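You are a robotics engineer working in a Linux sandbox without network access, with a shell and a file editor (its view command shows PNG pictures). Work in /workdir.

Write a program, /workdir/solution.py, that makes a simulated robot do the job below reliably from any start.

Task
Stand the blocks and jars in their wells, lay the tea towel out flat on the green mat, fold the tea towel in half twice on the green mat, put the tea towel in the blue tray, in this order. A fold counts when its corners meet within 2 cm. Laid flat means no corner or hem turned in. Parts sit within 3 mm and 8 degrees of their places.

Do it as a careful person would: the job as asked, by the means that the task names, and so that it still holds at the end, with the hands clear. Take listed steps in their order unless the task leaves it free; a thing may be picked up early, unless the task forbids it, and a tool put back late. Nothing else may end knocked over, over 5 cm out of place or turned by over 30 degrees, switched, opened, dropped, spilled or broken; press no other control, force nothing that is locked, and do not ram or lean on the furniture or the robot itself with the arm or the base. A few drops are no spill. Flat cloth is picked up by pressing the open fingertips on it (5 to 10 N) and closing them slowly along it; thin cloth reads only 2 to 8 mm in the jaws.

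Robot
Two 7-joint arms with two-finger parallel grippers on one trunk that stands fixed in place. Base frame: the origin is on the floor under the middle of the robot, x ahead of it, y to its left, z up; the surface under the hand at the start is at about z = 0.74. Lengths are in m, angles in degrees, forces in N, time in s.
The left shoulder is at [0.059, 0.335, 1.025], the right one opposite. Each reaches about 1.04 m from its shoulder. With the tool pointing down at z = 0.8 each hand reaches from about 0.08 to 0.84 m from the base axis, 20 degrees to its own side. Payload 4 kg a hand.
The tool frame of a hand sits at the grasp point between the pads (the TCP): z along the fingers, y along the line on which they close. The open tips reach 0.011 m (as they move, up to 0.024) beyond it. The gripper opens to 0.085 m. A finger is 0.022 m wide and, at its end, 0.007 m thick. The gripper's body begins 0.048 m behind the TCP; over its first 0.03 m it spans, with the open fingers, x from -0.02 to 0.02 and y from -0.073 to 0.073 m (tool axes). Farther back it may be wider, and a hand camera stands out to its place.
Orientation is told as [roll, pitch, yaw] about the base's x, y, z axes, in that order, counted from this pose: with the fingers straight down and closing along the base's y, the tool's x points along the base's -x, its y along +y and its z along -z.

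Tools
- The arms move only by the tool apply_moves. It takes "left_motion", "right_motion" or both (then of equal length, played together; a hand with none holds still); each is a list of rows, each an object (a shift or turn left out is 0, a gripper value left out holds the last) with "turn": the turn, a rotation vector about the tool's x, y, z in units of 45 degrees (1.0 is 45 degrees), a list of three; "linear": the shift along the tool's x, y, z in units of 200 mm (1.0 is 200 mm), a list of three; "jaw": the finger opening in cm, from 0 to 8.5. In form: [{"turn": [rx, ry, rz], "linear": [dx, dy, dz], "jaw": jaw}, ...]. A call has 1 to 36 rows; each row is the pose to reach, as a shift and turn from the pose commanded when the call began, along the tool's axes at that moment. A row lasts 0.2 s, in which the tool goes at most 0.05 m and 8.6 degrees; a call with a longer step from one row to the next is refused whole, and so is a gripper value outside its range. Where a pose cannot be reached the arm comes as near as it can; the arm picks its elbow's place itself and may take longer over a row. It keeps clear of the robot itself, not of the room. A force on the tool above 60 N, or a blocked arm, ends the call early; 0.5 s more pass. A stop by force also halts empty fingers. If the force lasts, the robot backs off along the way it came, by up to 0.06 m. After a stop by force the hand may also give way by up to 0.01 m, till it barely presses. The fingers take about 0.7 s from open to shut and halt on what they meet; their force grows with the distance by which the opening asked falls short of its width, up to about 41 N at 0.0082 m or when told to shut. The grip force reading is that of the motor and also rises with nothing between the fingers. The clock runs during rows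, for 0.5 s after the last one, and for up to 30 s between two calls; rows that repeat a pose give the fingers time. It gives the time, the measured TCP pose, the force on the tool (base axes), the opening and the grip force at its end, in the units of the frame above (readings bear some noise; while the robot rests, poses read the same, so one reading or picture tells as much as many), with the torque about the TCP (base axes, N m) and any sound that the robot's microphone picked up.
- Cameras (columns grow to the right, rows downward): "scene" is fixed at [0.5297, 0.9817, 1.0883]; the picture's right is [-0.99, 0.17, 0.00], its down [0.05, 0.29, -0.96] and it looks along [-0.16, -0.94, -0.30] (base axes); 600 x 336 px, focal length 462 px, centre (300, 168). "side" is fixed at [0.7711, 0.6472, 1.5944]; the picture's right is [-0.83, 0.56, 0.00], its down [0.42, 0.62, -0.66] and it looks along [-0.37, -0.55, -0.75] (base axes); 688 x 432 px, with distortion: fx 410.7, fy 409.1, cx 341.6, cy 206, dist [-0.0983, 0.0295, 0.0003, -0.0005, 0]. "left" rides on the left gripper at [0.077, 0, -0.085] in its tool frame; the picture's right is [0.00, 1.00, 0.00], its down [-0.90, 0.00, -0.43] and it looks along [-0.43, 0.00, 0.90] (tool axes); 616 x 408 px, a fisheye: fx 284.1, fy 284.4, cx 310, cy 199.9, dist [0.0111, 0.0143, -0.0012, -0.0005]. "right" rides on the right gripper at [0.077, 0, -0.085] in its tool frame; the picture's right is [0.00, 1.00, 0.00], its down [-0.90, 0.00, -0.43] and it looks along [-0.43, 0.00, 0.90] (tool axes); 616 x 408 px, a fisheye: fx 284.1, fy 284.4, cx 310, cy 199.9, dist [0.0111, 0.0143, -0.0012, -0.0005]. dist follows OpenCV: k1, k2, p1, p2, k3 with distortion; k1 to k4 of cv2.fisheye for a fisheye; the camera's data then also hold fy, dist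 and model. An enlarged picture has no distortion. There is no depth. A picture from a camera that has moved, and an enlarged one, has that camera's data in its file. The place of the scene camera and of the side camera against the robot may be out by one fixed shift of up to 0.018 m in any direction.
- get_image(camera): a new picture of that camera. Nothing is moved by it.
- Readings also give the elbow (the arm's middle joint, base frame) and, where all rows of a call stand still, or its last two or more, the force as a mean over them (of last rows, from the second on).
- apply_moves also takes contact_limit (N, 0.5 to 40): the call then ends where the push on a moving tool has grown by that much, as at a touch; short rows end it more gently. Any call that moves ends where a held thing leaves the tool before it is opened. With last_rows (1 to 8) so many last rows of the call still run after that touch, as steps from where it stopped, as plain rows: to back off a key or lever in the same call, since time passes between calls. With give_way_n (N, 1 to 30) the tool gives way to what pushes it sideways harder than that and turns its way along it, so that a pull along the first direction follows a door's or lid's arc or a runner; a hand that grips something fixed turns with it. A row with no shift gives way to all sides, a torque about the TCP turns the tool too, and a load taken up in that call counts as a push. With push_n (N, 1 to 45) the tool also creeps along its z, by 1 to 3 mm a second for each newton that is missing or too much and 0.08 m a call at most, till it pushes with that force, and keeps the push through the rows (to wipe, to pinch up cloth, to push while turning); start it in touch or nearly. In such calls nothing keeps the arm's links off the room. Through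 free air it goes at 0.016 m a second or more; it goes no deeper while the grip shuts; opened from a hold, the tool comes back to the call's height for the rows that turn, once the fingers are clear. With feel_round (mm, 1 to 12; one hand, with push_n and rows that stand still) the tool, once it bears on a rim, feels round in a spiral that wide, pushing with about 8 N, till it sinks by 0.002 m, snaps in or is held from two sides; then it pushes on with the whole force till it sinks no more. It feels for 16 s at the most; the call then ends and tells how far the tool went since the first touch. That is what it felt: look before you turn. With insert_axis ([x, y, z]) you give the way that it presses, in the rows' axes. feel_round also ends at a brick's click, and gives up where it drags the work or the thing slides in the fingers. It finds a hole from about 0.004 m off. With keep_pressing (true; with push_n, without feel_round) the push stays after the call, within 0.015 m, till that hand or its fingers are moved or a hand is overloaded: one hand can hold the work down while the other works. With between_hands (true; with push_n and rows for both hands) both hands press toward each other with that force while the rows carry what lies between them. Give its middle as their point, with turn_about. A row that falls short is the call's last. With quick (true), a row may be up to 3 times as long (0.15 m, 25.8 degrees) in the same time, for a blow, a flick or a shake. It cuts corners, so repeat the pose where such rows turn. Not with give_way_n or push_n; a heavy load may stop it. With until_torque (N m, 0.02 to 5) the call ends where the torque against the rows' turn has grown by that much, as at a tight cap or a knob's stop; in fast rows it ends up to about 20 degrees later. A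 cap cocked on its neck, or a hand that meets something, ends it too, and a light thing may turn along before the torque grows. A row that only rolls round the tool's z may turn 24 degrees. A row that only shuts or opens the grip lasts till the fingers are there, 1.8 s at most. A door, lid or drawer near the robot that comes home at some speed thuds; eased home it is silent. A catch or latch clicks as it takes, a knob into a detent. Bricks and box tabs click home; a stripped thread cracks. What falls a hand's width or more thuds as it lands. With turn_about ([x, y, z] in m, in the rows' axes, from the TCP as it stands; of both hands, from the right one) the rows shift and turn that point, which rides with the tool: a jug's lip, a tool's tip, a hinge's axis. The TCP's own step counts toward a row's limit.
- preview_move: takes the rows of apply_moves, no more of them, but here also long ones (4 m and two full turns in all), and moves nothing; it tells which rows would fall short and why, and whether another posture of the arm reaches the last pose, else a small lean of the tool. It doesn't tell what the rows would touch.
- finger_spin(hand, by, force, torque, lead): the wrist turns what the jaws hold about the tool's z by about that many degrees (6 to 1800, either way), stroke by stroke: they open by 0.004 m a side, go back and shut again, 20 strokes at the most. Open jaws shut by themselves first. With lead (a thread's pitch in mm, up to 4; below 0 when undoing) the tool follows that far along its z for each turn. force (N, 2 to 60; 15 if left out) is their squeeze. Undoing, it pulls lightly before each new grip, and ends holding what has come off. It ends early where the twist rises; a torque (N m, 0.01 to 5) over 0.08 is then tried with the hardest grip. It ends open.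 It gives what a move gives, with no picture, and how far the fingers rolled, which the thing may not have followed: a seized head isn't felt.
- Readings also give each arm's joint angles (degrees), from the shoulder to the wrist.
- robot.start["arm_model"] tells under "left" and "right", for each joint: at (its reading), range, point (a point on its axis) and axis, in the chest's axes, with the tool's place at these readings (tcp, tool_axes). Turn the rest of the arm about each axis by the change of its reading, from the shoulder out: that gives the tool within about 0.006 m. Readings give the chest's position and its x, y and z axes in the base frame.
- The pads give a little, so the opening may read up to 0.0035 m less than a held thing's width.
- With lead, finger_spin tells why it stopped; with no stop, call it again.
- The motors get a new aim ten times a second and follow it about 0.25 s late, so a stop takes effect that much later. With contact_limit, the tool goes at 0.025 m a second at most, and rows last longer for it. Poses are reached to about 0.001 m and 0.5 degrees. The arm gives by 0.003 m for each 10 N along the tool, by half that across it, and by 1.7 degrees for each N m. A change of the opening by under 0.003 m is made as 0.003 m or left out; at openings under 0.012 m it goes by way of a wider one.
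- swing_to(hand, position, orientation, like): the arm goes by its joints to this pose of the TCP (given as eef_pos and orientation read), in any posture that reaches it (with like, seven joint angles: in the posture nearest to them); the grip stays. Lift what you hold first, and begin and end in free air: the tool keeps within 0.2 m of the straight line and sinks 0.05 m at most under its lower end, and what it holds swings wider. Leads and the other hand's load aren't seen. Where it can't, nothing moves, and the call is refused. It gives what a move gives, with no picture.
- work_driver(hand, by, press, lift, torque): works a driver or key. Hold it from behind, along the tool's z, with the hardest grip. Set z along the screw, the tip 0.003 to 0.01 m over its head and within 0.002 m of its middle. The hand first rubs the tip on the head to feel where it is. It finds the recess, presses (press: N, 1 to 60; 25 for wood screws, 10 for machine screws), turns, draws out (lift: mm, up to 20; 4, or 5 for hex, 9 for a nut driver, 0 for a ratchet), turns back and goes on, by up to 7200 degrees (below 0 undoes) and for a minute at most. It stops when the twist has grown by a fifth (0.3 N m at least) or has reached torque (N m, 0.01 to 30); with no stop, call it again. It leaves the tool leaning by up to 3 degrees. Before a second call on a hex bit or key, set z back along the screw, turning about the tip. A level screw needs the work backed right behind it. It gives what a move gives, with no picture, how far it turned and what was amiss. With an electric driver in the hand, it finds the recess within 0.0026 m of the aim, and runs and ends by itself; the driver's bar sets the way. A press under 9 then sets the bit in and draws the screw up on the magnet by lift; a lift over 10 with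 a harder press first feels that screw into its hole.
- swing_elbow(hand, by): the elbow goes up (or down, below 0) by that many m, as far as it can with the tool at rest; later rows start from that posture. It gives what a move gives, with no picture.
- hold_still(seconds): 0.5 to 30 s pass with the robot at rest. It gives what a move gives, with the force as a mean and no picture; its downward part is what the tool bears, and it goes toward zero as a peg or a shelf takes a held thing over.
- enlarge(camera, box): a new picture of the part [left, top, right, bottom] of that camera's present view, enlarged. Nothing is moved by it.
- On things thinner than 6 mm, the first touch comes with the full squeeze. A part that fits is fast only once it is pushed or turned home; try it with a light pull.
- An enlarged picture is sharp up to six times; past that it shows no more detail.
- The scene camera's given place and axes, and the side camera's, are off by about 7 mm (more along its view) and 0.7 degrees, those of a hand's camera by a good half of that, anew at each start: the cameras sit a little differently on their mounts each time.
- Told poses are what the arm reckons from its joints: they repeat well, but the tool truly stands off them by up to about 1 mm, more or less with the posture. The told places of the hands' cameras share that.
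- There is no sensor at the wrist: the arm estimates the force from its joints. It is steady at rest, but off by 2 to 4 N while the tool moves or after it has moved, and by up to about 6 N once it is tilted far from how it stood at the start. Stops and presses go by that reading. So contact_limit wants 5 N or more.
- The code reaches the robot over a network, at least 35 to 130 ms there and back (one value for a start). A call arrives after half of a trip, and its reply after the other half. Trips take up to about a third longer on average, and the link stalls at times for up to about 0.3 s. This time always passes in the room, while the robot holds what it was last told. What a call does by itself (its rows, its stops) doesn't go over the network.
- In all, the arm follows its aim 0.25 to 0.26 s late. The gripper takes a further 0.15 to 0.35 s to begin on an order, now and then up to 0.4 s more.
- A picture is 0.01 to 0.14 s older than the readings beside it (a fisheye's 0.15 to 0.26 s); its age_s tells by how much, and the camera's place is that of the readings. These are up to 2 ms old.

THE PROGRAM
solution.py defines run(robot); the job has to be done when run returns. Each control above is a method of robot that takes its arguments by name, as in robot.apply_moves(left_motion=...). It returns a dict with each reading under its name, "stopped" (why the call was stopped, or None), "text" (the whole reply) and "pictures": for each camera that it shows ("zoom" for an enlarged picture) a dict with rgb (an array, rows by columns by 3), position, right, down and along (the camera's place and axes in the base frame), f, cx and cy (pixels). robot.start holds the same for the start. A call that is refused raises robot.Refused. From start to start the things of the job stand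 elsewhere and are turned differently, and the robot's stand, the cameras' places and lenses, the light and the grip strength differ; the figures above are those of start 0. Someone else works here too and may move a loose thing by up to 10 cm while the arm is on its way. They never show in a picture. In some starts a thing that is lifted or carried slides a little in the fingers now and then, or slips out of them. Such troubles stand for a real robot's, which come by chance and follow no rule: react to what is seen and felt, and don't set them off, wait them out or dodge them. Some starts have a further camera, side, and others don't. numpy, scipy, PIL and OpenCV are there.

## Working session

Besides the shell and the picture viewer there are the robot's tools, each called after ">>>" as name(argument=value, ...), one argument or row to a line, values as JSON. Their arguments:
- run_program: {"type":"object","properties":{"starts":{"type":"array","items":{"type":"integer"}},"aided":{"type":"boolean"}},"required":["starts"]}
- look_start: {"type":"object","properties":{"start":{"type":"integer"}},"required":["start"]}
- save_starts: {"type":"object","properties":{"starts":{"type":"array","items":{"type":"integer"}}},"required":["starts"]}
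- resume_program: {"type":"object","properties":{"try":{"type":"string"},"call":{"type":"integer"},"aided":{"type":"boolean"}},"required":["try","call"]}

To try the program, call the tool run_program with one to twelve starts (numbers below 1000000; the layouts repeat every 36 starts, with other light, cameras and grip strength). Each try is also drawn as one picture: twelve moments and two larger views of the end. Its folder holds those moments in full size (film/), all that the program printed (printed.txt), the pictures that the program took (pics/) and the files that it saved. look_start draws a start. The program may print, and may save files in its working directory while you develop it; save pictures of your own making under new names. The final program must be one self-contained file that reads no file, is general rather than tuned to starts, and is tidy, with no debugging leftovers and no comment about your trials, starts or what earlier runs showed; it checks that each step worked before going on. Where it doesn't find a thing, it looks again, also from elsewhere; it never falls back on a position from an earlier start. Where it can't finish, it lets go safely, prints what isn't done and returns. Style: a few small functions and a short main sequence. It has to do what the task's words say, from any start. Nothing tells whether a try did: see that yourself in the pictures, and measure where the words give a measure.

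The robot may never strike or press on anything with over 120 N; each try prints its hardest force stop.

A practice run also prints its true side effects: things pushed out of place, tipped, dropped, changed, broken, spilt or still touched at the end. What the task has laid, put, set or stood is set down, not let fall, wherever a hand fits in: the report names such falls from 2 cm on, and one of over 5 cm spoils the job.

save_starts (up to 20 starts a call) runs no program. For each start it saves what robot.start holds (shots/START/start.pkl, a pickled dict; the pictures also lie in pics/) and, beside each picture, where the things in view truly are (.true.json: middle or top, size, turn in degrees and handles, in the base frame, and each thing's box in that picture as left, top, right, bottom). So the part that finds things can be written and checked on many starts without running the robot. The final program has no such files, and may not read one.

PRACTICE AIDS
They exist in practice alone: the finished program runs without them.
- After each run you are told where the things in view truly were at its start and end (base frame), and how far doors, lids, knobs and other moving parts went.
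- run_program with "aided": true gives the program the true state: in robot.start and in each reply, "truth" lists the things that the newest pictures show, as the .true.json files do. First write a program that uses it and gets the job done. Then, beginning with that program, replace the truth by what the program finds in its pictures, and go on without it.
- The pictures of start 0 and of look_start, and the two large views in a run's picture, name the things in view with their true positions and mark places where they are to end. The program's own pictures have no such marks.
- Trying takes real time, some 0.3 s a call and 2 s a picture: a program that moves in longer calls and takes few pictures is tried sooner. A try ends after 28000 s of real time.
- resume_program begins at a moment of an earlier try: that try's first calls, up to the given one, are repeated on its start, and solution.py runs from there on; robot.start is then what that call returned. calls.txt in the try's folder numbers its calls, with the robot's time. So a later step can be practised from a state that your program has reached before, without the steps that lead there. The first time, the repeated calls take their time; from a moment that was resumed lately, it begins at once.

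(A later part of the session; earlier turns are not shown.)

```bash
cd /workdir; cat src/towel.py
```

```text
# ---------------------------------------------------------------- seeing the towel

TOWEL_LONG, TOWEL_SHORT = 0.456, 0.316
STRIPE_INSET = 0.019
TRAY_SIZE, TRAY_TOP = np.array([0.215, 0.28]), 0.77
PRINT_PITCH, PRINT_MARGIN = np.array([0.0845, 0.088]), np.array([0.059, 0.07])


@dataclass
class Tip:
    """A point of the towel's outline. At a true corner `hem` runs along the striped hem and `side` down the other."""
    place: np.ndarray
    hem: np.ndarray
    side: np.ndarray
    likeness: float

    @property
    def is_corner(self):
        return self.likeness > 0.75


@dataclass
class Hem:
    """A long hem of the spread towel: its left and right ends, and by how much cloth is missing at its worst spot."""
    ends: tuple
    fault: float

    @property
    def middle(self):
        return (self.ends[0].place + self.ends[1].place) / 2

    @property
    def length(self):
        return np.linalg.norm(self.ends[0].place - self.ends[1].place)

    @property
    def outward(self):
        return -unit(self.ends[0].side + self.ends[1].side)


class Towel:
    """The towel as seen from above."""

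    def __init__(self, view, mat, spot):
        self.top = top = TopView(view, spot + 0.06 * mat.ahead, (0.68, 0.80))
        rgb = cv2.GaussianBlur(top.rgb, (0, 0), 0.8)
        red, blue = tints(rgb)
        local = mat.local(top.xy)
        on_table = (local[..., 0] > -MAT_SIZE[0] / 2 - 0.02) & (local[..., 1] < MAT_SIZE[1] / 2 + 0.008)
        self.orange = (red > 0.75) & (blue < -0.1) & on_table
        pale = (red > 0.22) & (blue > 0) & (rgb[..., 1] > 10) & on_table
        self.mask = ndimage.binary_fill_holes(largest(opened(~opened(~(pale | self.orange), 5), 5)))
        self.area = self.mask.sum() * 1e-6
        if self.area < 0.006:
            raise Trouble("the towel is not in view")
        self.orange &= self.mask
        self.dark = self.mask & (rgb[..., 1] < 0.5 * np.median(rgb[self.mask, 1]))
        self.rim = top.place(outline(self.mask))
        self.middle = top.xy[self.mask].mean(0)
        self.is_cut_off = ndimage.binary_dilation(self.mask, iterations=6)[top.rgb.sum(2) == 0].any()
        self.motifs = self.find_motifs()
        self.tips = list(self.find_tips(22, 125))
        self.tips += [tip for tip in self.find_tips(50, 120)
                      if all(np.linalg.norm(tip.place - other.place) > 0.035 for other in self.tips)]
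        self.corners = [tip for tip in self.tips if tip.is_corner]

    def find_tips(self, arm, widest):
        """The points at which the outline, taken `arm` millimetres to either side, makes an angle under `widest`."""
        run = np.concatenate([[0], np.cumsum(np.linalg.norm(np.diff(self.rim, axis=0), axis=1))])
        rim = np.column_stack([np.interp(np.arange(0, run[-1], 0.001), run, self.rim[:, k]) for k in (0, 1)])
        rim = ndimage.gaussian_filter1d(rim, 1.0, axis=0, mode="wrap")
        on, back = (np.roll(rim, -steps, axis=0) - rim for steps in (arm, -arm))
        angle = np.degrees(np.arctan2(on[:, 1] * back[:, 0] - on[:, 0] * back[:, 1], (on * back).sum(1))) % 360
        for i in np.flatnonzero((angle == ndimage.minimum_filter1d(angle, 35, mode="wrap")) & (angle < widest)):
            sides = [unit(rim[(i + (arm + 8) * way) % len(rim)] - rim[(i + (arm - 16) * way) % len(rim)]) for way in (1, -1)]
            options = [Tip(rim[i], hem, side, self.corner_likeness(rim[i], hem, side))
                       for hem, side in (sides, sides[::-1])]
            yield max(options, key=lambda tip: tip.likeness)

    def corner_likeness(self, place, hem, side):
        """Near 1 for a right angle with the stripe along `hem`; more if the print is in its place, less if too near."""
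        def orange(along, inward):
            return self.top.read(self.orange, place + along[:, None, None] * hem + inward[:, None] * side)
        along = np.linspace(0.005, 0.035, 11)
        stripe = orange(along, STRIPE_INSET + np.linspace(-0.004, 0.004, 9)).max(1).mean()
        stray = orange(along, np.array([0.006, 0.033])).mean()
        pumpkin = orange(np.linspace(0.05, 0.075, 6), np.linspace(0.06, 0.085, 6)).mean()
        too_near = orange(np.linspace(0.004, 0.026, 6), np.linspace(0.055, 0.085, 6)).mean()
        return stripe - stray - 2 * max(abs(hem @ side) - 0.25, 0) + 0.3 * min(pumpkin, 0.5) - min(3 * too_near, 0.5)

    def find_motifs(self):
        """The middles of the printed pumpkins and bats."""
        labels, _ = ndimage.label(ndimage.binary_fill_holes(self.orange | self.dark))
        spots = [self.top.xy[box][labels[box] == i + 1] for i, box in enumerate(ndimage.find_objects(labels))]
        return np.array([spot.mean(0) for spot in spots if len(spot) > 120 and np.ptp(spot, axis=0).max() < 0.05
                         and np.linalg.eigvalsh(np.cov(spot.T))[0] > 0.0026 ** 2]).reshape(-1, 2)

    def frame(self):
        """The middle of the smallest rectangle round the towel and the direction of its side nearest to y."""
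        middle, _, angle = cv2.minAreaRect(np.float32(self.rim * 1000))
        return np.array(middle) / 1000, direction(wrap(angle, 90) + 90)

    def edge(self, start, way):
        """Where the cloth ends, going from a point on it."""
        line = start + np.arange(0, 0.5, 0.0005)[:, None] * way
        return line[np.argmax(self.top.read(self.mask, line) < 0.5)]

    def stripe_along(self, corner, end):
        """The share of the way from a corner to the other end of its hem on which the stripe shows."""
        inward = left_of(unit(end - corner.place))
        inward *= np.sign(inward @ corner.side)
        band = np.linspace(corner.place, end, 40)[:, None] + np.linspace(-0.02, 0.05, 36)[:, None] * inward
        return self.top.read(self.orange, band).max(1).mean()

    def long_hem(self, tips):
        """The two ends of a striped hem that lies on top, one of them a true corner; None if there is none."""
        found = []
        for corner, tip in product(tips, repeat=2):
            length, way = np.linalg.norm(tip.place - corner.place), unit(tip.place - corner.place)
            if corner.is_corner and 0.34 < length < TOWEL_LONG + 0.03 and way @ corner.hem > 0.88:
                inward = left_of(way) * np.sign(left_of(way) @ corner.side)
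                if not (tip.is_corner and tip.hem @ way < -0.8 and tip.side @ inward > 0):
                    tip = Tip(tip.place, -way, inward, 0.0)
                stripe = self.stripe_along(corner, tip.place)
                if stripe > 0.75 and (tip.is_corner or length > 0.38):
                    found.append((stripe + 0.5 * tip.is_corner + 3 * min(length, 0.45), corner, tip))
        return max(found, key=lambda entry: entry[0])[1:] if found else None

    def ear(self, held, outward):
        """On the towel laid double along its diagonal, the corner whose long hem runs on top to the held one."""
        tips = [tip for tip in self.tips if 0.3 < np.linalg.norm(held - tip.place) < 0.48 and (tip.place - held) @ outward > 0.06
                and tip.likeness > 0.5 and tip.hem @ unit(held - tip.place) > 0.8
                and self.stripe_along(tip, tip.place + 0.75 * (held - tip.place)) > 0.7]
        return max(tips, key=lambda tip: tip.likeness, default=None)

    def is_folded_to(self, size):
        """Whether the outline is a full rectangle of about that size, so that no layer sticks out or is turned in."""
        box = cv2.minAreaRect(np.float32(self.rim * 1000))
        excess = np.sort(box[1]) / 1000 - np.sort(size)
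        gaps = [np.linalg.norm(self.rim - corner, axis=1).min() for corner in cv2.boxPoints(box) / 1000]
        log('shape', excess * 1000, np.array(gaps).round(3) * 1000, self.area / np.prod(size))
        return (excess < 0.016).all() and (excess > -0.02).all() and max(gaps) < 0.025

    def spread_hems(self):
        """The near and the far hem, judged by where the print says they should be; none unless all the print shows."""
        if len(self.motifs) != 15:
            return []
        lengthwise = self.frame()[1]
        columns = self.motifs[np.argsort(self.motifs @ lengthwise)].reshape(5, 3, 2)
        seen = np.concatenate([column[np.argsort(-column @ left_of(lengthwise))] for column in columns])
        own = np.array(list(product(range(-2, 3), range(-1, 2)))) * PRINT_PITCH
        steps = [np.linalg.norm(np.diff(seen.reshape(5, 3, 2), axis=k), axis=2) - PRINT_PITCH[k] for k in (0, 1)]
        in_order = max(np.abs(step).max() for step in steps) < 0.02
        return [self.hem_by_print(own, seen, row) for row in (-1, 1)] if in_order else []

    def hem_by_print(self, own, seen, row):
        def edge_point(spot):
            """Where a spot of the towel's edge should lie, going by the motifs near it, and the towel's axes there."""
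            weights = np.exp(-np.linalg.norm(own - spot, axis=1, keepdims=True) / 0.06)
            fit = np.linalg.lstsq(weights * np.insert(own - spot, 2, 1, axis=1), weights * seen)[0]
            nearest = np.argmin(np.linalg.norm(own - spot, axis=1))
            axes = np.array([unit(fit[0]), unit(fit[1])])
            return seen[nearest] + (spot - own[nearest]) @ axes, axes

        def missing(point):
            return np.linalg.norm(self.rim - point, axis=1).min() * (self.top.read(self.mask, point[None])[0] < 0.5)

        half = np.array([TOWEL_LONG, row * TOWEL_SHORT]) / 2
        spots = [half * (share, 1) for share in np.linspace(-1, 1, 11)] + [half * (end, share) for end in (1, -1) for share in (0, 0.5)]
        ends = []
        for end in (1, -1):
            corner, axes = edge_point(half * (end, 1))
            inward = -end * axes[0], -row * axes[1]
            ends.append(Tip(self.rim[np.argmin(np.linalg.norm(self.rim - corner + 0.02 * sum(inward), axis=1))], *inward, 1.0))
        return Hem(tuple(ends), max(missing(edge_point(spot)[0]) for spot in spots))


def tray_in(views, spot):
    """The tray, if the views show its far rim from end to end."""
    points = []
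    for view in views:
        top = TopView(view, spot, (0.7, 0.7), TRAY_TOP)
        red, blue = tints(cv2.GaussianBlur(top.rgb, (0, 0), 1.0))
        points += list(top.xy[largest(opened((blue > 0.27) & (red < 0.25) & (top.rgb[..., 2] > 50), 5))])
    if len(points) < 3000:
        return None
    square = Frame(np.zeros(2), wrap(cv2.minAreaRect(np.float32(points) * 1000)[2], 90))
    ahead, left = square.local(np.array(points)).T
    tray = Frame(square.place(ahead.max() - TRAY_SIZE[0] / 2, (left.min() + left.max()) / 2), square.turn)
    log('TRAY', tray.middle, tray.turn, np.ptp(ahead), np.ptp(left))
    return tray if abs(np.ptp(left) - TRAY_SIZE[1]) < 0.02 else None


# ---------------------------------------------------------------- handling the towel

TOUCH_Z = 0.762
PINCH = 0.048
FOUR_LAYERS = 0.0056


@dataclass
class Pinch:
    """Fingers set down `width` apart about `middle`; while they close along `way` the hand shifts by `shift`."""
    middle: np.ndarray
    way: np.ndarray
    yaw: float = -180.0
    shift: np.ndarray = field(default_factory=lambda: np.zeros(2))
    width: float = PINCH
    hem: np.ndarray = None


def corner_pinch(tip):
    """One finger pins the hem while the other sweeps the corner up against it."""
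    middle = tip.place + (PINCH / 2 + 0.006) * tip.hem + 0.011 * tip.side
    return Pinch(middle, tip.hem, shift=tip.hem * PINCH / 2, hem=tip.hem)


def tip_pinch(place, inward):
    return Pinch(place + (PINCH / 2 + 0.006) * inward, inward, hem=inward)


class TowelWork:
    def __init__(self, arms, eyes, mat):
        self.arms, self.eyes, self.mat = arms, eyes, mat
        self.tray = self.find_tray()
        tray_edge = max(mat.local(self.tray.place(end * TRAY_SIZE[0] / 2, TRAY_SIZE[1] / 2))[1] for end in (1, -1))
        self.bed = Frame(mat.place(0, np.clip(tray_edge + 0.015 + TOWEL_LONG / 2, 0, 0.036)), mat.turn)
        self.square = {}

    def find_tray(self):
        park(self.arms, "left")
        for ahead, left in ((-0.06, -0.40), (-0.06, -0.52), (-0.06, -0.28), (0.08, -0.40), (-0.18, -0.40)):
            spot = self.mat.place(ahead, left)
            tray = tray_in([self.eyes["right"].look(at(spot, TRAY_TOP), -180, 0.38, 40)], spot)
            if tray:
                return tray
        raise Trouble("the blue tray was not found")

    def gap_to_tray(self, place):
        return (np.abs(self.tray.local(place)) - TRAY_SIZE / 2).max()

    def look(self, hand, spot):
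        towel = Towel(self.eyes[hand].look(at(spot, TABLE_Z), self.mat.turn - 180, 0.40, 38, 11), self.mat, spot)
        dbg_towel(self, towel)
        return towel

    def survey(self):
        """Sees the whole towel, wherever on the table it lies."""
        for spot in (self.mat.middle, self.tray.middle, self.mat.place(0.25), self.mat.place(0, 0.15)):
            hand = "right" if spot is self.tray.middle else "left"
            park(self.arms, OTHER[hand])
            try:
                towel = self.look(hand, spot)
                return self.look(hand, towel.middle) if towel.is_cut_off else towel
            except Trouble:
                continue
        raise Trouble("the towel was not found")

    def touch_down(self, pinches):
        """Sets the fingertips on the cloth, clear of the tray's rim."""
        poses = {}
        for hand, pinch in pinches.items():
            yaw = easy_yaw(hand, pinch.middle, heading(pinch.way) + 90, near=pinch.yaw)
            if pinch.hem is not None:
                self.square[hand] = yaw - wrap(heading(pinch.hem) - heading(-SIDE[hand] * self.mat.left))
            gap = min(self.gap_to_tray(pinch.middle + end * (pinch.width / 2 + 0.008) * pinch.way) for end in (1, -1))
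            middle = pinch.middle + self.tray.left * max(0.012 - gap, 0) * (self.gap_to_tray(pinch.middle) > 0)
            pose = Pose(at(middle, TABLE_Z + tip_reach(pinch.width) + 0.0005), yaw, jaw=pinch.width)
            pose = reachable(hand, pose, left_of(pinch.way))
            poses[hand] = pose.moved(-0.02 * at(pose.axes[:2, 2], 0) + 0.0001 * np.linalg.norm(pose.lean) * UP)
        for hand in sorted(poses, key=lambda hand: hand != "left"):
            self.arms.travel(hand, reachable(hand, poses[hand].moved(0.06 * UP)))
        self.arms.go({hand: pose.moved(0.01 * UP) for hand, pose in poses.items()})
        self.arms.move(poses, step=0.005)

    def work_fingers(self, pinches, shares, push):
        """Closes or spreads the fingertips along the cloth; a share is the opening as a part of the pinch's width."""
        self.arms.play({hand: [self.arms.pose(hand).moved(at(pinch.shift, 0) * (shares[0] - share), jaw=pinch.width * share)
                               for share in shares] for hand, pinch in pinches.items()}, push_n=push)

    def pinch(self, pinches, steps=3):
        self.touch_down(pinches)
        self.work_fingers(pinches, (1, *np.linspace(1, 0, steps + 1), 0), 7)
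        if max(self.arms.width(hand) for hand in pinches) > 0.01:
            self.arms.rest()
        self.check_hold(pinches)
< truncated lines 289-315 >
...     def apart(by):
            return {hand: self.arms.pose(hand).moved(at(line, 0) * SIDE[hand] * by / 2) for hand in HANDS}

        self.arms.move(apart(most), step=0.004, contact_limit=5)
        log('taut', float(np.linalg.norm(self.arms.pose('left').pos-self.arms.pose('right').pos)))
        self.arms.move(apart(-0.01))

    def drape(self, end, way, line, hang, travel, span=None):
        """Lets what hangs from both hands trail onto the table, the hands going along `way` to `end`."""
        start, top = end - way * travel, TABLE_Z + hang + 0.025
        here = (self.arms.pose("left").pos + self.arms.pose("right").pos) / 2
        self.carry(np.linspace(at((here[:2] + 2 * start) / 3, top + 0.02), at(start, top), 3), line, span)
        if span:
            self.stretch(line, 0.48 - span)
        else:
            self.arms.rest()
        slope = np.linspace(at(start + way * 0.03, top - 0.03), at(end - way * 0.03, TOUCH_Z + 0.028), 6)
        self.carry([*slope, at(end, TOUCH_Z + 0.009)], line, step=0.02)

    def hand_for(self, tip):
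        """The hand that can hold a tip with its hem running toward the other hand."""
        return "left" if tip.hem @ self.mat.left < 0 else "right"

    def trail(self, hand, hang):
        """Hangs the towel from one hand, at most `hang` long, and trails it onto the mat toward that hand's side."""
        ahead = np.clip(0.47 - self.mat.middle[0], -0.07, 0.05)

        def stations(*places):
            return {hand: [reachable(hand, Pose(at(self.bed.place(ahead, SIDE[hand] * left), TABLE_Z + hang + rise), self.square[hand]))
                           for left, rise in places]}

        self.rise(0.1, [hand])
        self.arms.go(stations((-0.12, -0.2), (-0.12, -0.08), (-0.12, 0.04)), step=0.035)
        self.arms.rest(1.0)
        self.arms.go(stations((-0.07, -0.01), (0.06, -0.11), (0.20, -0.21)), step=0.022)
        self.check_hold([hand])

    def take_tail(self, hand):
        """Takes the end of the towel that trails from the other hand."""
        towel = self.look(hand, self.mat.place(self.mat.local(self.arms.pose(OTHER[hand]).pos[:2])[0], SIDE[hand] * 0.08))
        tail = towel.rim[np.argmax(SIDE[hand] * towel.rim @ self.mat.left)]
        if SIDE[hand] * self.bed.local(tail)[1] < -0.08:
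            raise Trouble("the towel does not hang out")
        tips = [tip for tip in towel.corners if np.linalg.norm(tip.place - tail) < 0.03]
        if tips and -SIDE[hand] * tips[0].hem @ self.mat.left > 0.3:
            self.pinch({hand: corner_pinch(tips[0])})
        else:
            nearby = towel.mask & (np.linalg.norm(towel.top.xy - tail, axis=2) < 0.06)
            self.pinch({hand: tip_pinch(tail, unit(towel.top.xy[nearby].mean(0) - tail))})
        self.rise(0.12, [hand])

    def pull_out(self, towel, tips):
        """Draws the towel out between a tip and the end that hangs lowest from it, and lays it down so.

        From a corner that is the diagonal, and if the corner's long hem comes to lie on top, that is taken next."""
        def body_side(tip):
            return np.sign(left_of(tip.hem) @ tip.side) * SIDE[self.hand_for(tip)]

        def merit(tip):
            return 9 + tip.likeness + 0.1 * body_side(tip) if tip.is_corner else (
                np.linalg.norm(tip.place - towel.middle) + 0.05 * tip.likeness)

        tip = max(tips, key=merit, default=Tip(towel.middle, self.mat.left, self.mat.left, 0.0))
        if tip.is_corner:
            hand, pinch, side = self.hand_for(tip), corner_pinch(tip), body_side(tip)
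        else:
            pinch, side = tip_pinch(tip.place, unit(tip.hem + tip.side)), -1
            hand = "left" if self.bed.local(tip.place)[1] > 0 else "right"
        way = side * self.mat.ahead
        park(self.arms, OTHER[hand])
        self.pinch({hand: pinch})
        self.trail(hand, 0.51 if tip.is_corner else 0.45)
        self.take_tail(OTHER[hand])
        end = self.bed.place(max(0.2, 0.7 - self.mat.middle[0]) if side > 0 else -0.14)
        self.drape(end, way, self.mat.left, 0.25, 0.36, 0.36 if tip.is_corner else 0.28)
        self.release([OTHER[hand]])
        spot = end - 0.16 * way - SIDE[hand] * 0.05 * self.mat.left
        ear = self.look(OTHER[hand], spot).ear(self.arms.pose(hand).pos[:2], -way) if tip.is_corner else None
        if ear:
            self.pinch({OTHER[hand]: corner_pinch(ear)})
            self.lay_out(-way)
        else:
            self.release([hand])

    def lay_out(self, way):
        """Lays the towel on the mat by the long hem that the hands hold, that hem leading along `way`."""
        self.rise(0.08)
        away = way @ self.mat.ahead > 0
        end = self.bed.middle + way * (TOWEL_SHORT / 2 + (0.012 if away else -0.008))
        room = end[0] - 0.21 if away else 0.86 - end[0]
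        end = end + way * max(0.41 - room, 0)
        self.drape(end, way, self.mat.left, 0.335, np.clip(room, 0.41, 0.46), 0.29)
        outward = {hand: SIDE[hand] * self.mat.left for hand in HANDS}
        if VAR['open']:
            self.work_fingers({hand: Pinch(end, way, shift=-0.033 * outward[hand], width=0.058) for hand in HANDS},
                              (0, 0, 0.2, 0.4, 0.6, 0.8, 1, 1), 4)
        else:
            self.arms.play({hand: [self.arms.pose(hand).moved(at(outward[hand] * shift, 0), jaw=PINCH * share) for share, shift in
                                   ((0, 0), (0, 0), (0.5, 0), (1, 0), (1, 0), *((1, s) for s in np.arange(0.006, 0.031, 0.006)))]
                            for hand in HANDS}, push_n=4)
        self.rise(0.06)

    def lay_by_hem(self, ends):
        ends = dict(zip(HANDS, sorted(ends, key=lambda tip: -tip.place @ self.mat.left)))
        between = ends["left"].place - ends["right"].place
        self.pinch({hand: corner_pinch(tip) for hand, tip in ends.items()})
        self.lay_out(self.mat.ahead * np.sign(left_of(between) @ (ends["left"].side + ends["right"].side)))

    def shifts_for(self, hem):
        """How both ends of a hem have to go, sideways and outward, to lie taut in their places on the mat."""
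        way = self.mat.ahead * np.sign(hem.outward @ self.mat.ahead)
        goal = self.bed.middle + way * max(TOWEL_SHORT / 2 - 0.003, *((tip.place - self.bed.middle) @ way + 0.003 for tip in hem.ends))
        return [goal + SIDE[hand] * self.mat.left * (TOWEL_LONG / 2 + 0.003) - tip.place for hand, tip in zip(HANDS, hem.ends)]

    def slide(self, hem):
        """Presses on both ends of a hem and draws it taut and to its place; the rest of the towel follows."""
        width = VAR['slide']
        self.touch_down({hand: Pinch(tip.place + (0.014 + width / 2) * tip.hem + 0.014 * tip.side, tip.hem, width=width)
                         for hand, tip in zip(HANDS, hem.ends)})
        shifts = self.shifts_for(hem)
        rows = min(2 + int(max(map(np.linalg.norm, shifts)) / 0.006), 30)
        self.arms.play({hand: [self.arms.pose(hand).moved(at(shift * share, 0)) for share in (0, 0, *np.linspace(0, 1, rows))]
                        for hand, shift in zip(HANDS, shifts)}, push_n=5)
        self.rise(0.06)

    def is_on_bed(self, hem):
        return hem.length > TOWEL_LONG - 0.01 and all(
            (np.abs(self.mat.local(tip.place)) < MAT_SIZE / 2 - 0.002).all() and abs(self.bed.local(tip.place)[1]) < TOWEL_LONG / 2 + 0.014
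            for tip in hem.ends)

    def flatten_step(self, towel, history):
        """Does what the towel needs next to lie flat on the mat, and names that; None if it lies so."""
        hems = sorted(towel.spread_hems(), key=lambda hem: hem.fault)
        may_slide = history[-4:] != ["slide"] * 4
        if hems and hems[1].fault < (0.009 if may_slide else 0.012) and all(map(self.is_on_bed, hems)):
            return None
        if hems and hems[1].fault < (0.017 if len(towel.corners) == 4 else 0.012) and may_slide:
            self.slide(max(hems, key=lambda hem: hem.fault + max(map(np.linalg.norm, self.shifts_for(hem)))))
            return "slide"
        tips = [tip for tip in towel.tips if self.gap_to_tray(tip.place) > -0.005 and self.mat.local(tip.place)[0] > -0.202]
        ends = hems[0].ends if hems and hems[0].fault < 0.02 else towel.long_hem(tips)
        if ends and towel.area > 0.06 and history[-6:].count("lay") < 3:
            self.lay_by_hem(ends)
            return "lay"
        self.pull_out(towel, tips)
        return "pull"

    def flatten(self):
        history = []
        while len(history) < VAR['steps']:
            towel = self.survey()
            try:
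                history.append(self.flatten_step(towel, history))
            except Trouble as trouble:
                print(f"Trying again: {trouble}.")
                log('TROUBLE', trouble)
                history.append("mishap")
                self.put_down()
            log('==', history[-1])
            if history[-1] is None:
                return towel
        raise Trouble("the towel does not lie flat")

    def put_down(self):
        """After a mishap, lowers onto the mat whatever cloth the hands still hold, and lets go."""
        poses = {hand: self.arms.pose(hand) for hand in HANDS if 0.0009 < self.arms.width(hand) < 0.015}
        for hand in HANDS:
            if hand not in poses:
                self.arms.set_jaws({hand: 0.035})
                park(self.arms, hand)
        middle = np.mean([pose.pos for pose in poses.values()] or [np.zeros(3)], axis=0)
        if middle[2] > TOUCH_Z + 0.03:
            path = at(self.bed.place(-0.04), max(middle[2], 0.95)), at(self.bed.place(0.08), TOUCH_Z + 0.015)
            self.arms.move({hand: [reachable(hand, Pose(point + at(pose.pos - middle, 0), pose.yaw)) for point in path]
                            for hand, pose in poses.items()}, step=0.025)
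        if poses:
            self.release(poses)

    def check_fold(self, size):
        towel = self.survey()
        if not towel.is_folded_to(size):
            raise Trouble("the corners of a fold do not meet")
        return towel

    def fold_across(self, towel):
        """Pinches both long hems at their middles, lifts the towel so that it hangs double and lays it down."""
        middle, lengthwise = towel.frame()
        column = towel.motifs[np.argsort(np.abs((towel.motifs - middle) @ lengthwise))[:3]]
        near, centre, far = column[np.argsort(column @ self.mat.ahead)]
        way = self.mat.left * (1 if self.mat.middle[1] < 0.1 else -1)
        pinches = {}
        for hand, motif in (("left", far), ("right", near)):
            outward = unit(motif - centre)
            pinches[hand] = Pinch(towel.edge(motif, outward) - 0.015 * outward - 0.002 * way, left_of(unit(far - near)))
        self.pinch(pinches)
        self.rise(0.25)
        halfway = self.bed.place(-0.005, np.clip(0.05 - self.bed.middle[1], -0.01, 0.04))
        self.drape(halfway + 0.15 * way, way, self.mat.ahead, 0.215, 0.30)
        self.release()
        return self.check_fold((TOWEL_LONG / 2, TOWEL_SHORT))

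    def fold_again(self, towel):
        """The same across the first fold. The half that ends below takes the longer way round, so it is given more."""
        middle, line = towel.frame()
        near = left_of(line)
        pinches, width = {}, VAR['w2']
        for hand, yaw in (("left", -90), ("right", -270)):
            spot = towel.edge(middle, SIDE[hand] * line) - 0.018 * SIDE[hand] * line
            spot = (towel.edge(spot, near) + towel.edge(spot, -near)) / 2 - VAR['bias'] * near
            pinches[hand] = Pinch(spot, near, yaw, near * width / 2 * VAR['sweep'], width)
        self.pinch(pinches)
        log('widths', self.arms.width('left'), self.arms.width('right'))
        self.rise(0.17)
        end = self.mat.place(-0.11, np.clip(-self.mat.middle[1], -0.05, 0.05))
        self.drape(end, -self.mat.ahead, self.mat.left, 0.145, 0.23)
        self.release()
        return self.check_fold((TOWEL_LONG / 2, TOWEL_SHORT / 2))

    def take_corners(self):
        """Takes all four layers at both open corners, the fingers coming from the mat on either side of each."""
        for _ in range(3):
            towel = self.survey()
            line, pinches = towel.frame()[1], {}
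            for hand, yaw in (("left", -135), ("right", -225)):
                inward = unit(left_of(line) - SIDE[hand] * line)
                corner = towel.rim[np.argmin(towel.rim @ inward)]
                pinches[hand] = Pinch(corner + VAR['d'] * inward, left_of(inward), yaw, -SIDE[hand] * VAR['inn'] * line, VAR['wt'])
            self.pinch(pinches, 9)
            log('widths', self.arms.width('left'), self.arms.width('right'))
            if min(self.arms.width(hand) for hand in HANDS) > FOUR_LAYERS:
                return
            self.work_fingers(pinches, np.linspace(0, 1, 6), 3)
            self.rise(0.06)
        raise Trouble("the folded towel could not be picked up whole")

    def into_tray(self):
        """Carries the folded towel hanging from its open corners and lays it in the tray, crease first."""
        def over(ahead, height):
            return at(self.tray.place(ahead), TOUCH_Z + 0.012 + height)

        self.tray = self.find_tray()
        self.take_corners()
        self.rise(0.17)
        self.carry([over(-0.086, 0.18)], self.tray.left)
        views = [self.eyes[hand].picture(at(self.tray.place(0.08, SIDE[hand] * 0.08), TRAY_TOP), 38) for hand in HANDS]
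        seen = tray_in(views, self.tray.middle)
        if seen and np.linalg.norm(seen.middle - self.tray.middle) > 0.012:
            self.tray = seen
            self.carry([over(-0.086, 0.18)], self.tray.left)
        self.carry([over(-0.086, 0.143), *np.linspace(over(-0.076, 0.131), over(0.059, 0), 6)], self.tray.left, step=0.015)
        log('laid', *[self.arms.pose(hand).lean for hand in HANDS])
        self.work_fingers({hand: Pinch(self.tray.middle, self.tray.left, shift=-SIDE[hand] * VAR['inn'] * self.tray.left, width=0.045)
                           for hand in HANDS}, (0, 0.25, 0.5, 0.75, 1, 1), 3)
        self.rise(0.08)
        park(self.arms, "left")
        towel = self.look("right", self.tray.middle)
        if max(map(self.gap_to_tray, towel.rim)) > 0 or not towel.is_folded_to((TOWEL_LONG / 2, TOWEL_SHORT / 2)):
            raise Trouble("the towel does not lie folded in the tray")

    def finish(self):
        """Flattens, folds and puts away the towel, and begins again from flat if a later step goes wrong."""
        for attempts_left in range(VAR['tries'])[::-1]:
            try:
                towel = self.flatten()
                log('== FLAT')
                towel = self.fold_across(towel)
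                log('== FOLD1')
                self.fold_again(towel)
                log('== FOLD2')
                return self.into_tray()
            except Trouble as trouble:
                log('TROUBLE', trouble)
                self.put_down()
                if not attempts_left:
                    raise
                print(f"Trying again: {trouble}.")
```

```bash
cd /workdir; sed -n 283,322p src/towel.py; echo ------; cat src/dev.py; echo -----; cat src/e13.py; echo ------; cat src/e11.py; echo -----; cat src/e9.py
```

```text
    def pinch(self, pinches, steps=3):
        self.touch_down(pinches)
        self.work_fingers(pinches, (1, *np.linspace(1, 0, steps + 1), 0), 7)
        if max(self.arms.width(hand) for hand in pinches) > 0.01:
            self.arms.rest()
        self.check_hold(pinches)

    def check_hold(self, hands):
        for hand in hands:
            if self.arms.width(hand) < 0.0009:
                raise Trouble(f"the {hand} hand has no cloth")

    def rise(self, height, hands=HANDS):
        self.arms.go({hand: reachable(hand, self.arms.pose(hand).moved(height * UP)) for hand in hands}, step=0.03)

    def release(self, hands=HANDS):
        self.arms.set_jaws({hand: 0.035 for hand in hands})
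        self.rise(0.06, hands)

    def carry(self, middles, line, span=None, step=0.03):
        """Takes both hands through the middle points, on `line` (from right to left); `span` also squares them up."""
        poses = {hand: self.arms.pose(hand) for hand in HANDS}
        between = poses["left"].pos - poses["right"].pos
        half = at(line, 0) * (span or min(np.linalg.norm(between), 0.42)) / 2
        yaws = self.square if span else {hand: pose.yaw + wrap(heading(line) - heading(between))
                                         for hand, pose in poses.items()}
        self.arms.go({hand: [reachable(hand, Pose(middle + SIDE[hand] * half, yaws[hand])) for middle in middles]
                      for hand in HANDS}, step=step)
        self.check_hold(HANDS)

    def stretch(self, line, most):
        """Moves the hands apart till the cloth between them is just taut."""
        def apart(by):
            return {hand: self.arms.pose(hand).moved(at(line, 0) * SIDE[hand] * by / 2) for hand in HANDS}

        self.arms.move(apart(most), step=0.004, contact_limit=5)
        log('taut', float(np.linalg.norm(self.arms.pose('left').pos-self.arms.pose('right').pos)))
        self.arms.move(apart(-0.01))

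    def drape(self, end, way, line, hang, travel, span=None):
------

# ======== dev only
import time, pickle, os, sys
def log(*a):
    with open('log.txt','a') as f: print(*[np.round(x,4).tolist() if isinstance(x,np.ndarray) else (round(x,4) if isinstance(x,float) else x) for x in a], file=f)
class Spy:
    def __init__(s, robot): s._r=robot; s.start=robot.start; s.Refused=robot.Refused; s.n=0
    def __getattr__(s, name):
        def f(**kw):
            t=time.time(); s.n+=1
            try: out=getattr(s._r,name)(**kw)
            except s.Refused as e:
                log('#',s.n,name,'REFUSED',e); raise
            extra=[l[:150] for l in out['text'].split('\n') if 'short' in l or 'sound' in l or 'felt' in l]
            hs=[h for h in HANDS if h+'_motion' in kw or kw.get('hand')==h]
            st=' | '.join('%s %s %s F%s w%.4f g%.0f e%s'%(h[0],out[h+'_eef_pos'],out[h+'_orientation'],out[h+'_ft_force'],out[h+'_width'],out[h+'_grip_force'],np.round(out[h+'_elbow'],2).tolist()) for h in hs).replace(', ',' ')
            log('#',s.n,name if name!='apply_moves' else 'mv','%.0fs'%(time.time()-t),out.get('time_s') or '',st,(out.get('stopped') or '')[:70],extra or '')
            s.last=out
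            return out
        return f
def start_arms(robot):
    a=Arms(Spy(robot))
    if 'left_eef_pos' not in robot.start or robot.start['time_s']>0:
        a.rest()
        for h,s in (('left',-1),('right',1)):
            az=heading(a.pose(h).pos[:2]-SHOULDER[h][:2]); a.yaw[h]=az-180+s*(-1)*0+ (a.reading[h+'_joint angles'][6]*s)
    return a
def truth_towel(a, cam='side'):
    o=a.robot.get_image(camera=cam)
    t=[t for t in o['truth'] if t['name']=='tea towel'][0]
    log('TOWEL',t['own_corners'],t['lies_open'],t['top_z']); return np.array(t['own_corners'])
def dbg_truth(w, tag=''):
    if 'truth' not in w.arms.robot.start: return
    o=w.arms.robot.get_image(camera='side' if 'side' in w.arms.robot.start['pictures'] else 'scene')
    for t in o.get('truth',[]):
        if t['name']=='tea towel': log('TOWEL',tag,str((np.array(t['own_corners'])*1000).round().astype(int).tolist()).replace(', ',' '),t['lies_open'],t['top_z'])
def draw_towel(t):
    im=np.clip(t.top.rgb,0,255).astype(np.uint8)[...,::-1].copy(); px=lambda p: tuple(((p-t.top.corner)*1000).round().astype(int).tolist())
    cv2.polylines(im,[((t.rim-t.top.corner)*1000).round().astype(np.int32)],True,(255,0,255),1)
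    for k in t.tips:
        cv2.circle(im,px(k.place),6,(0,0,255) if k.is_corner else (255,0,0),2); cv2.line(im,px(k.place),px(k.place+0.03*k.hem),(0,255,255),1)
    for a,b in filter(None,[t.long_hem(t.tips)]): cv2.line(im,px(a.place),px(b.place),(255,255,0),1)
    return im.transpose(1,0,2)[::-1,::-1][20:-10,50:-80].copy()
def dbg_towel(w,t):
    n=w.arms.robot.n; cv2.imwrite('t%03d.jpg'%n,draw_towel(t))
    log('SEE',n,'area %.2f'%(t.area/TOWEL_LONG/TOWEL_SHORT),'tips',[round(float(k.likeness),2) for k in t.tips],'motifs',len(t.motifs),'hems',[(round(h.fault*1000),round(h.length*1000)) for h in t.spread_hems()],'cut' if t.is_cut_off else '')
    for x in w.arms.robot.last.get('truth',[]):
        if x['name']=='tea towel':
            c=np.array(x['own_corners'])*1000; d=lambda i,j:int(np.linalg.norm(c[i]-c[j]))
            log('TOWEL',str(c.round().astype(int).tolist()).replace(', ',' '),x['lies_open'],x['top_z'],'| 01',d(0,1),'23',d(2,3),'12',d(1,2),'30',d(3,0))
def draw_things(view,things):
    im=np.clip(view.rgb,0,255).astype(np.uint8)[...,::-1].copy(); im[view.clear<0.5]//=2
    for t in things:
        _,_,px,n=t.model.sighted(view,t.axes[None],t.place[None])
        for p,q in zip(px,n):
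            d=left_of(q)*2; cv2.line(im,tuple(np.int32((p-d)*16).tolist()),tuple(np.int32((p+d)*16).tolist()),(255,0,0),1,cv2.LINE_AA,4)
    return im
def dbg_parts(w,tag,parts,views,prior=None):
    n=w.arms.robot.n; cv2.imwrite('p%03d_%s.jpg'%(n,tag),np.hstack([cv2.resize(draw_things(v,parts),(616,616)) for v in views]))
    T=[t for t in w.arms.robot.last.get('truth',[]) if 'ink' in t['name'] or t['name'].endswith('block')]
    pickle.dump(dict(views=[({k:v for k,v in x.picture.items() if k!='rgb'},) for x in views],mount=w.eye.mount,gain=w.eye.gain,tool=w.arms.pose(HAND).__dict__,width=w.arms.width(HAND),parts=[(p.kind.name,p.axes,p.place) for p in parts],holder=(w.holder.axes,w.holder.place),truth=T),open('p%03d_%s.pkl'%(n,tag),'wb'))
    if tag=='wells': return
    if not parts: log(tag,n,'nothing')
    for p in parts:
        c=p.point([-0.0057*(p.kind.period==120)*-1,0,0.021 if p.kind.is_jar else 0.02]); s='%s %d %s tilt %.0f sc %.2f'%(tag,n,p.kind.name[:5],p.tilt,p.score(views))
        if T:
            q=min(T,key=lambda t:np.linalg.norm(t['centre']-c))
            s+=' | %s tilt %d d %s yaw %.1f'%(q['name'][:5],q['tilt'],((c-q['centre'])*1000).round(1).tolist(),wrap(heading(p.axes[:,0])-q['yaw'],30))
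        if prior: A=w.arms.pose(HAND).axes; s+=' | slid %s %s'%((A.T@(p.point(UP*HEAD_HEIGHT)-prior.point(UP*HEAD_HEIGHT))*1000).round(1).tolist(),np.degrees(A.T@Rotation.from_matrix(p.axes@prior.axes.T).as_rotvec()).round(1).tolist())
        log(s)
def resumed(robot, r):
    import re, glob, json
    r='/workdir/runs/'+r; L=open(r+'/log.txt').read(); cals=re.findall(r'CAL (\[.*?\]) (\[.*?\])',L); b=eval(cals[0][1]); mat=Frame(np.array(b[3:5]),b[5])
    arms=start_arms(robot); robot.start['pictures']=dict(robot.start.get('pictures') or {})
    eyes={}; Z=sorted(glob.glob(r+'/pics/*zoom.png'))
    for h,(a,b),z in zip(HANDS,cals,(Z[0],Z[8])):
        o=arms.robot.get_image(camera=h); robot.start['pictures'][h]=o['pictures'][h]
        e=eyes[h]=Eye(arms,h); e.mount=np.r_[np.radians(eval(a)),eval(b)[:3]]
        d={k:np.array(v) if isinstance(v,list) else v for k,v in json.load(open(z[:-4]+'.json')).items()}; d['rgb']=cv2.imread(z)[...,::-1].copy(); v=View(d); e.gain=MAT_COLOUR/np.median(v.rgb[green_patch(v)],0)
    if 'truth' in o: robot.start['truth']=o['truth']
    return arms,eyes,mat
RUN=int(os.path.basename(os.getcwd())[:3])
-----
import re
RUN=int(os.path.basename(os.getcwd())[:3])
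START=int(os.getcwd().split('start')[-1])
def corners(w):
    for cam in ('right','scene'):
        t=[t for t in w.arms.robot.get_image(camera=cam)['truth'] if t['name']=='tea towel']
        if t: return np.array(t[0]['own_corners'])*1000
# end(+1 far), outer finger's inner face from the edge (+ = on the cloth), width, pinned share, tilt, push, inset from hem
T={37:((1,.006,.048,1,0,7,.011),(-1,-.003,.048,1,4,7,.011),(1,-.003,.06,1,3,7,.013),(-1,.006,.06,0,0,7,.013),(1,.006,.07,0,0,6,.013),(-1,-.003,.07,0.5,3,6,.013)),
   38:((1,-.003,.048,1,4,7,.011),(-1,.006,.048,1,0,7,.011),(1,.006,.06,0,0,7,.013),(-1,-.003,.06,1,3,7,.013),(1,-.003,.07,0.5,3,6,.013),(-1,.006,.07,0,0,6,.013))}
def test(self):
    h='right'; A=self.arms; park(A,'left'); spot=self.mat.middle
    for k,(end,gap,w,pin,tilt,push,ins) in enumerate(T[RUN]):
        towel=self.look(h,spot); middle,line=towel.frame(); side=left_of(line)*end
        corner=towel.rim[np.argmin(towel.rim@(line+side))]
        p=Pinch(corner+(w/2+gap)*line+ins*side,line,shift=line*w/2*pin,width=w); pinches={h:p}
        c0=corners(self); self.touch_down(pinches)
        if tilt: A.move({h:A.pose(h).moved(0.002*UP,lean=line*tilt)})
        n=int(w/0.0035)
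        for _ in range(3):
            s0=min(1,A.width(h)/w); self.work_fingers(pinches,(s0,s0,*np.linspace(s0,0,n+1),0),push)
            if not A.reading['stopped']: break
        c1=corners(self); wd=A.width(h); low=A.pose(h); A.move({h:low.moved(0.05*UP)},step=0.015); c2=corners(self)
        cv2.imwrite('g%d.jpg'%k,A.robot.enlarge(camera=h,box=[200,130,420,350])['pictures']['zoom']['rgb'][...,::-1])
        i=[0,1] if end>0 else [3,2]; f=lambda c:str(c.round().astype(int).tolist()).replace(', ',' ')
        log((end,gap,w,pin,tilt,push),'w',wd,A.width(h),'before',f(c0[i]-at(corner*1000,740)),'pinched',f(c1[i]-at(low.pos*1000,740)),'lifted',f(c2[i]-at(low.pos*1000,740)))
        A.move({h:low},step=0.015); self.work_fingers(pinches,np.linspace(0,1,n+1),4); [A.move({h:replace(A.pose(h),pos=at(A.pose(h).pos,0.82))}) for _ in range(2)]
    self.look(h,spot)
def run(robot):
    try:
        arms,eyes,mat=resumed(robot,'028_start%d'%START)
        w=TowelWork.__new__(TowelWork); w.arms,w.eyes,w.mat,w.bed,w.square=arms,eyes,mat,mat,{}
        t=eval(re.search(r'TRAY (\[.*?\]) (\S+)',open('/workdir/runs/028_start%d/log.txt'%START).read()).expand(r'(\1,\2)')); w.tray=Frame(np.array(t[0]),t[1])
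        test(w)
    except Exception as e:
        import traceback; log(traceback.format_exc()[-700:])
------
RUN=int(os.path.basename(os.getcwd())[:3])
START=int(os.getcwd().split('start')[-1])
ORDER=[112,115,134,137,140,141,143,130,109,117,139,125]; I=ORDER.index(START) if START in ORDER else START
VAR=dict(steps=10,tries=1,open=I%2,slide=(0.04,0.014)[I//2%2],**[dict(sweep=0,bias=0.004,w2=0.055),dict(sweep=1,bias=0.003,w2=0.055),dict(sweep=1,bias=0.003,w2=0.04)][I%3],
         **[dict(d=0.026,wt=0.085,inn=0.022),dict(d=0.02,wt=0.072,inn=0.018)][I//6%2])
def run(robot):
    arms=start_arms(robot); log(VAR)
    try:
        eyes,mat=set_up_eyes(arms)
        log('== PARTS'); TowelWork(arms,eyes,mat).finish(); log('== DONE')
    except Exception as e:
        import traceback; log(traceback.format_exc()[-500:])
-----
START=int(os.getcwd().split('start')[-1])
ORDER=[112,115,134,137,140,114,124,130,109,117,139,125]; I=ORDER.index(START) if START in ORDER else START
VAR=dict(steps=12,tries=1,open=I%2,slide=(0.04,0.014)[I//2%2],**[dict(sweep=0,bias=0.004,w2=0.055),dict(sweep=1,bias=0.003,w2=0.055),dict(sweep=1,bias=0.003,w2=0.04)][I%3],
         **[dict(d=0.026,wt=0.085,inn=0.022),dict(d=0.02,wt=0.072,inn=0.018)][I//6%2])
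def run(robot):
    arms=start_arms(robot); log(VAR)
    try:
        eyes,mat=set_up_eyes(arms)
        global SEARCH_SPOTS; SEARCH_SPOTS=SEARCH_SPOTS[:2]
        try: PartsWork(arms,eyes['left'],mat).fill_wells()
        except Trouble as e: log('PARTS FAILED',e)
        log('== PARTS'); TowelWork(arms,eyes,mat).finish(); log('== DONE')
    except Exception as e:
        import traceback; log(traceback.format_exc()[-500:])
```

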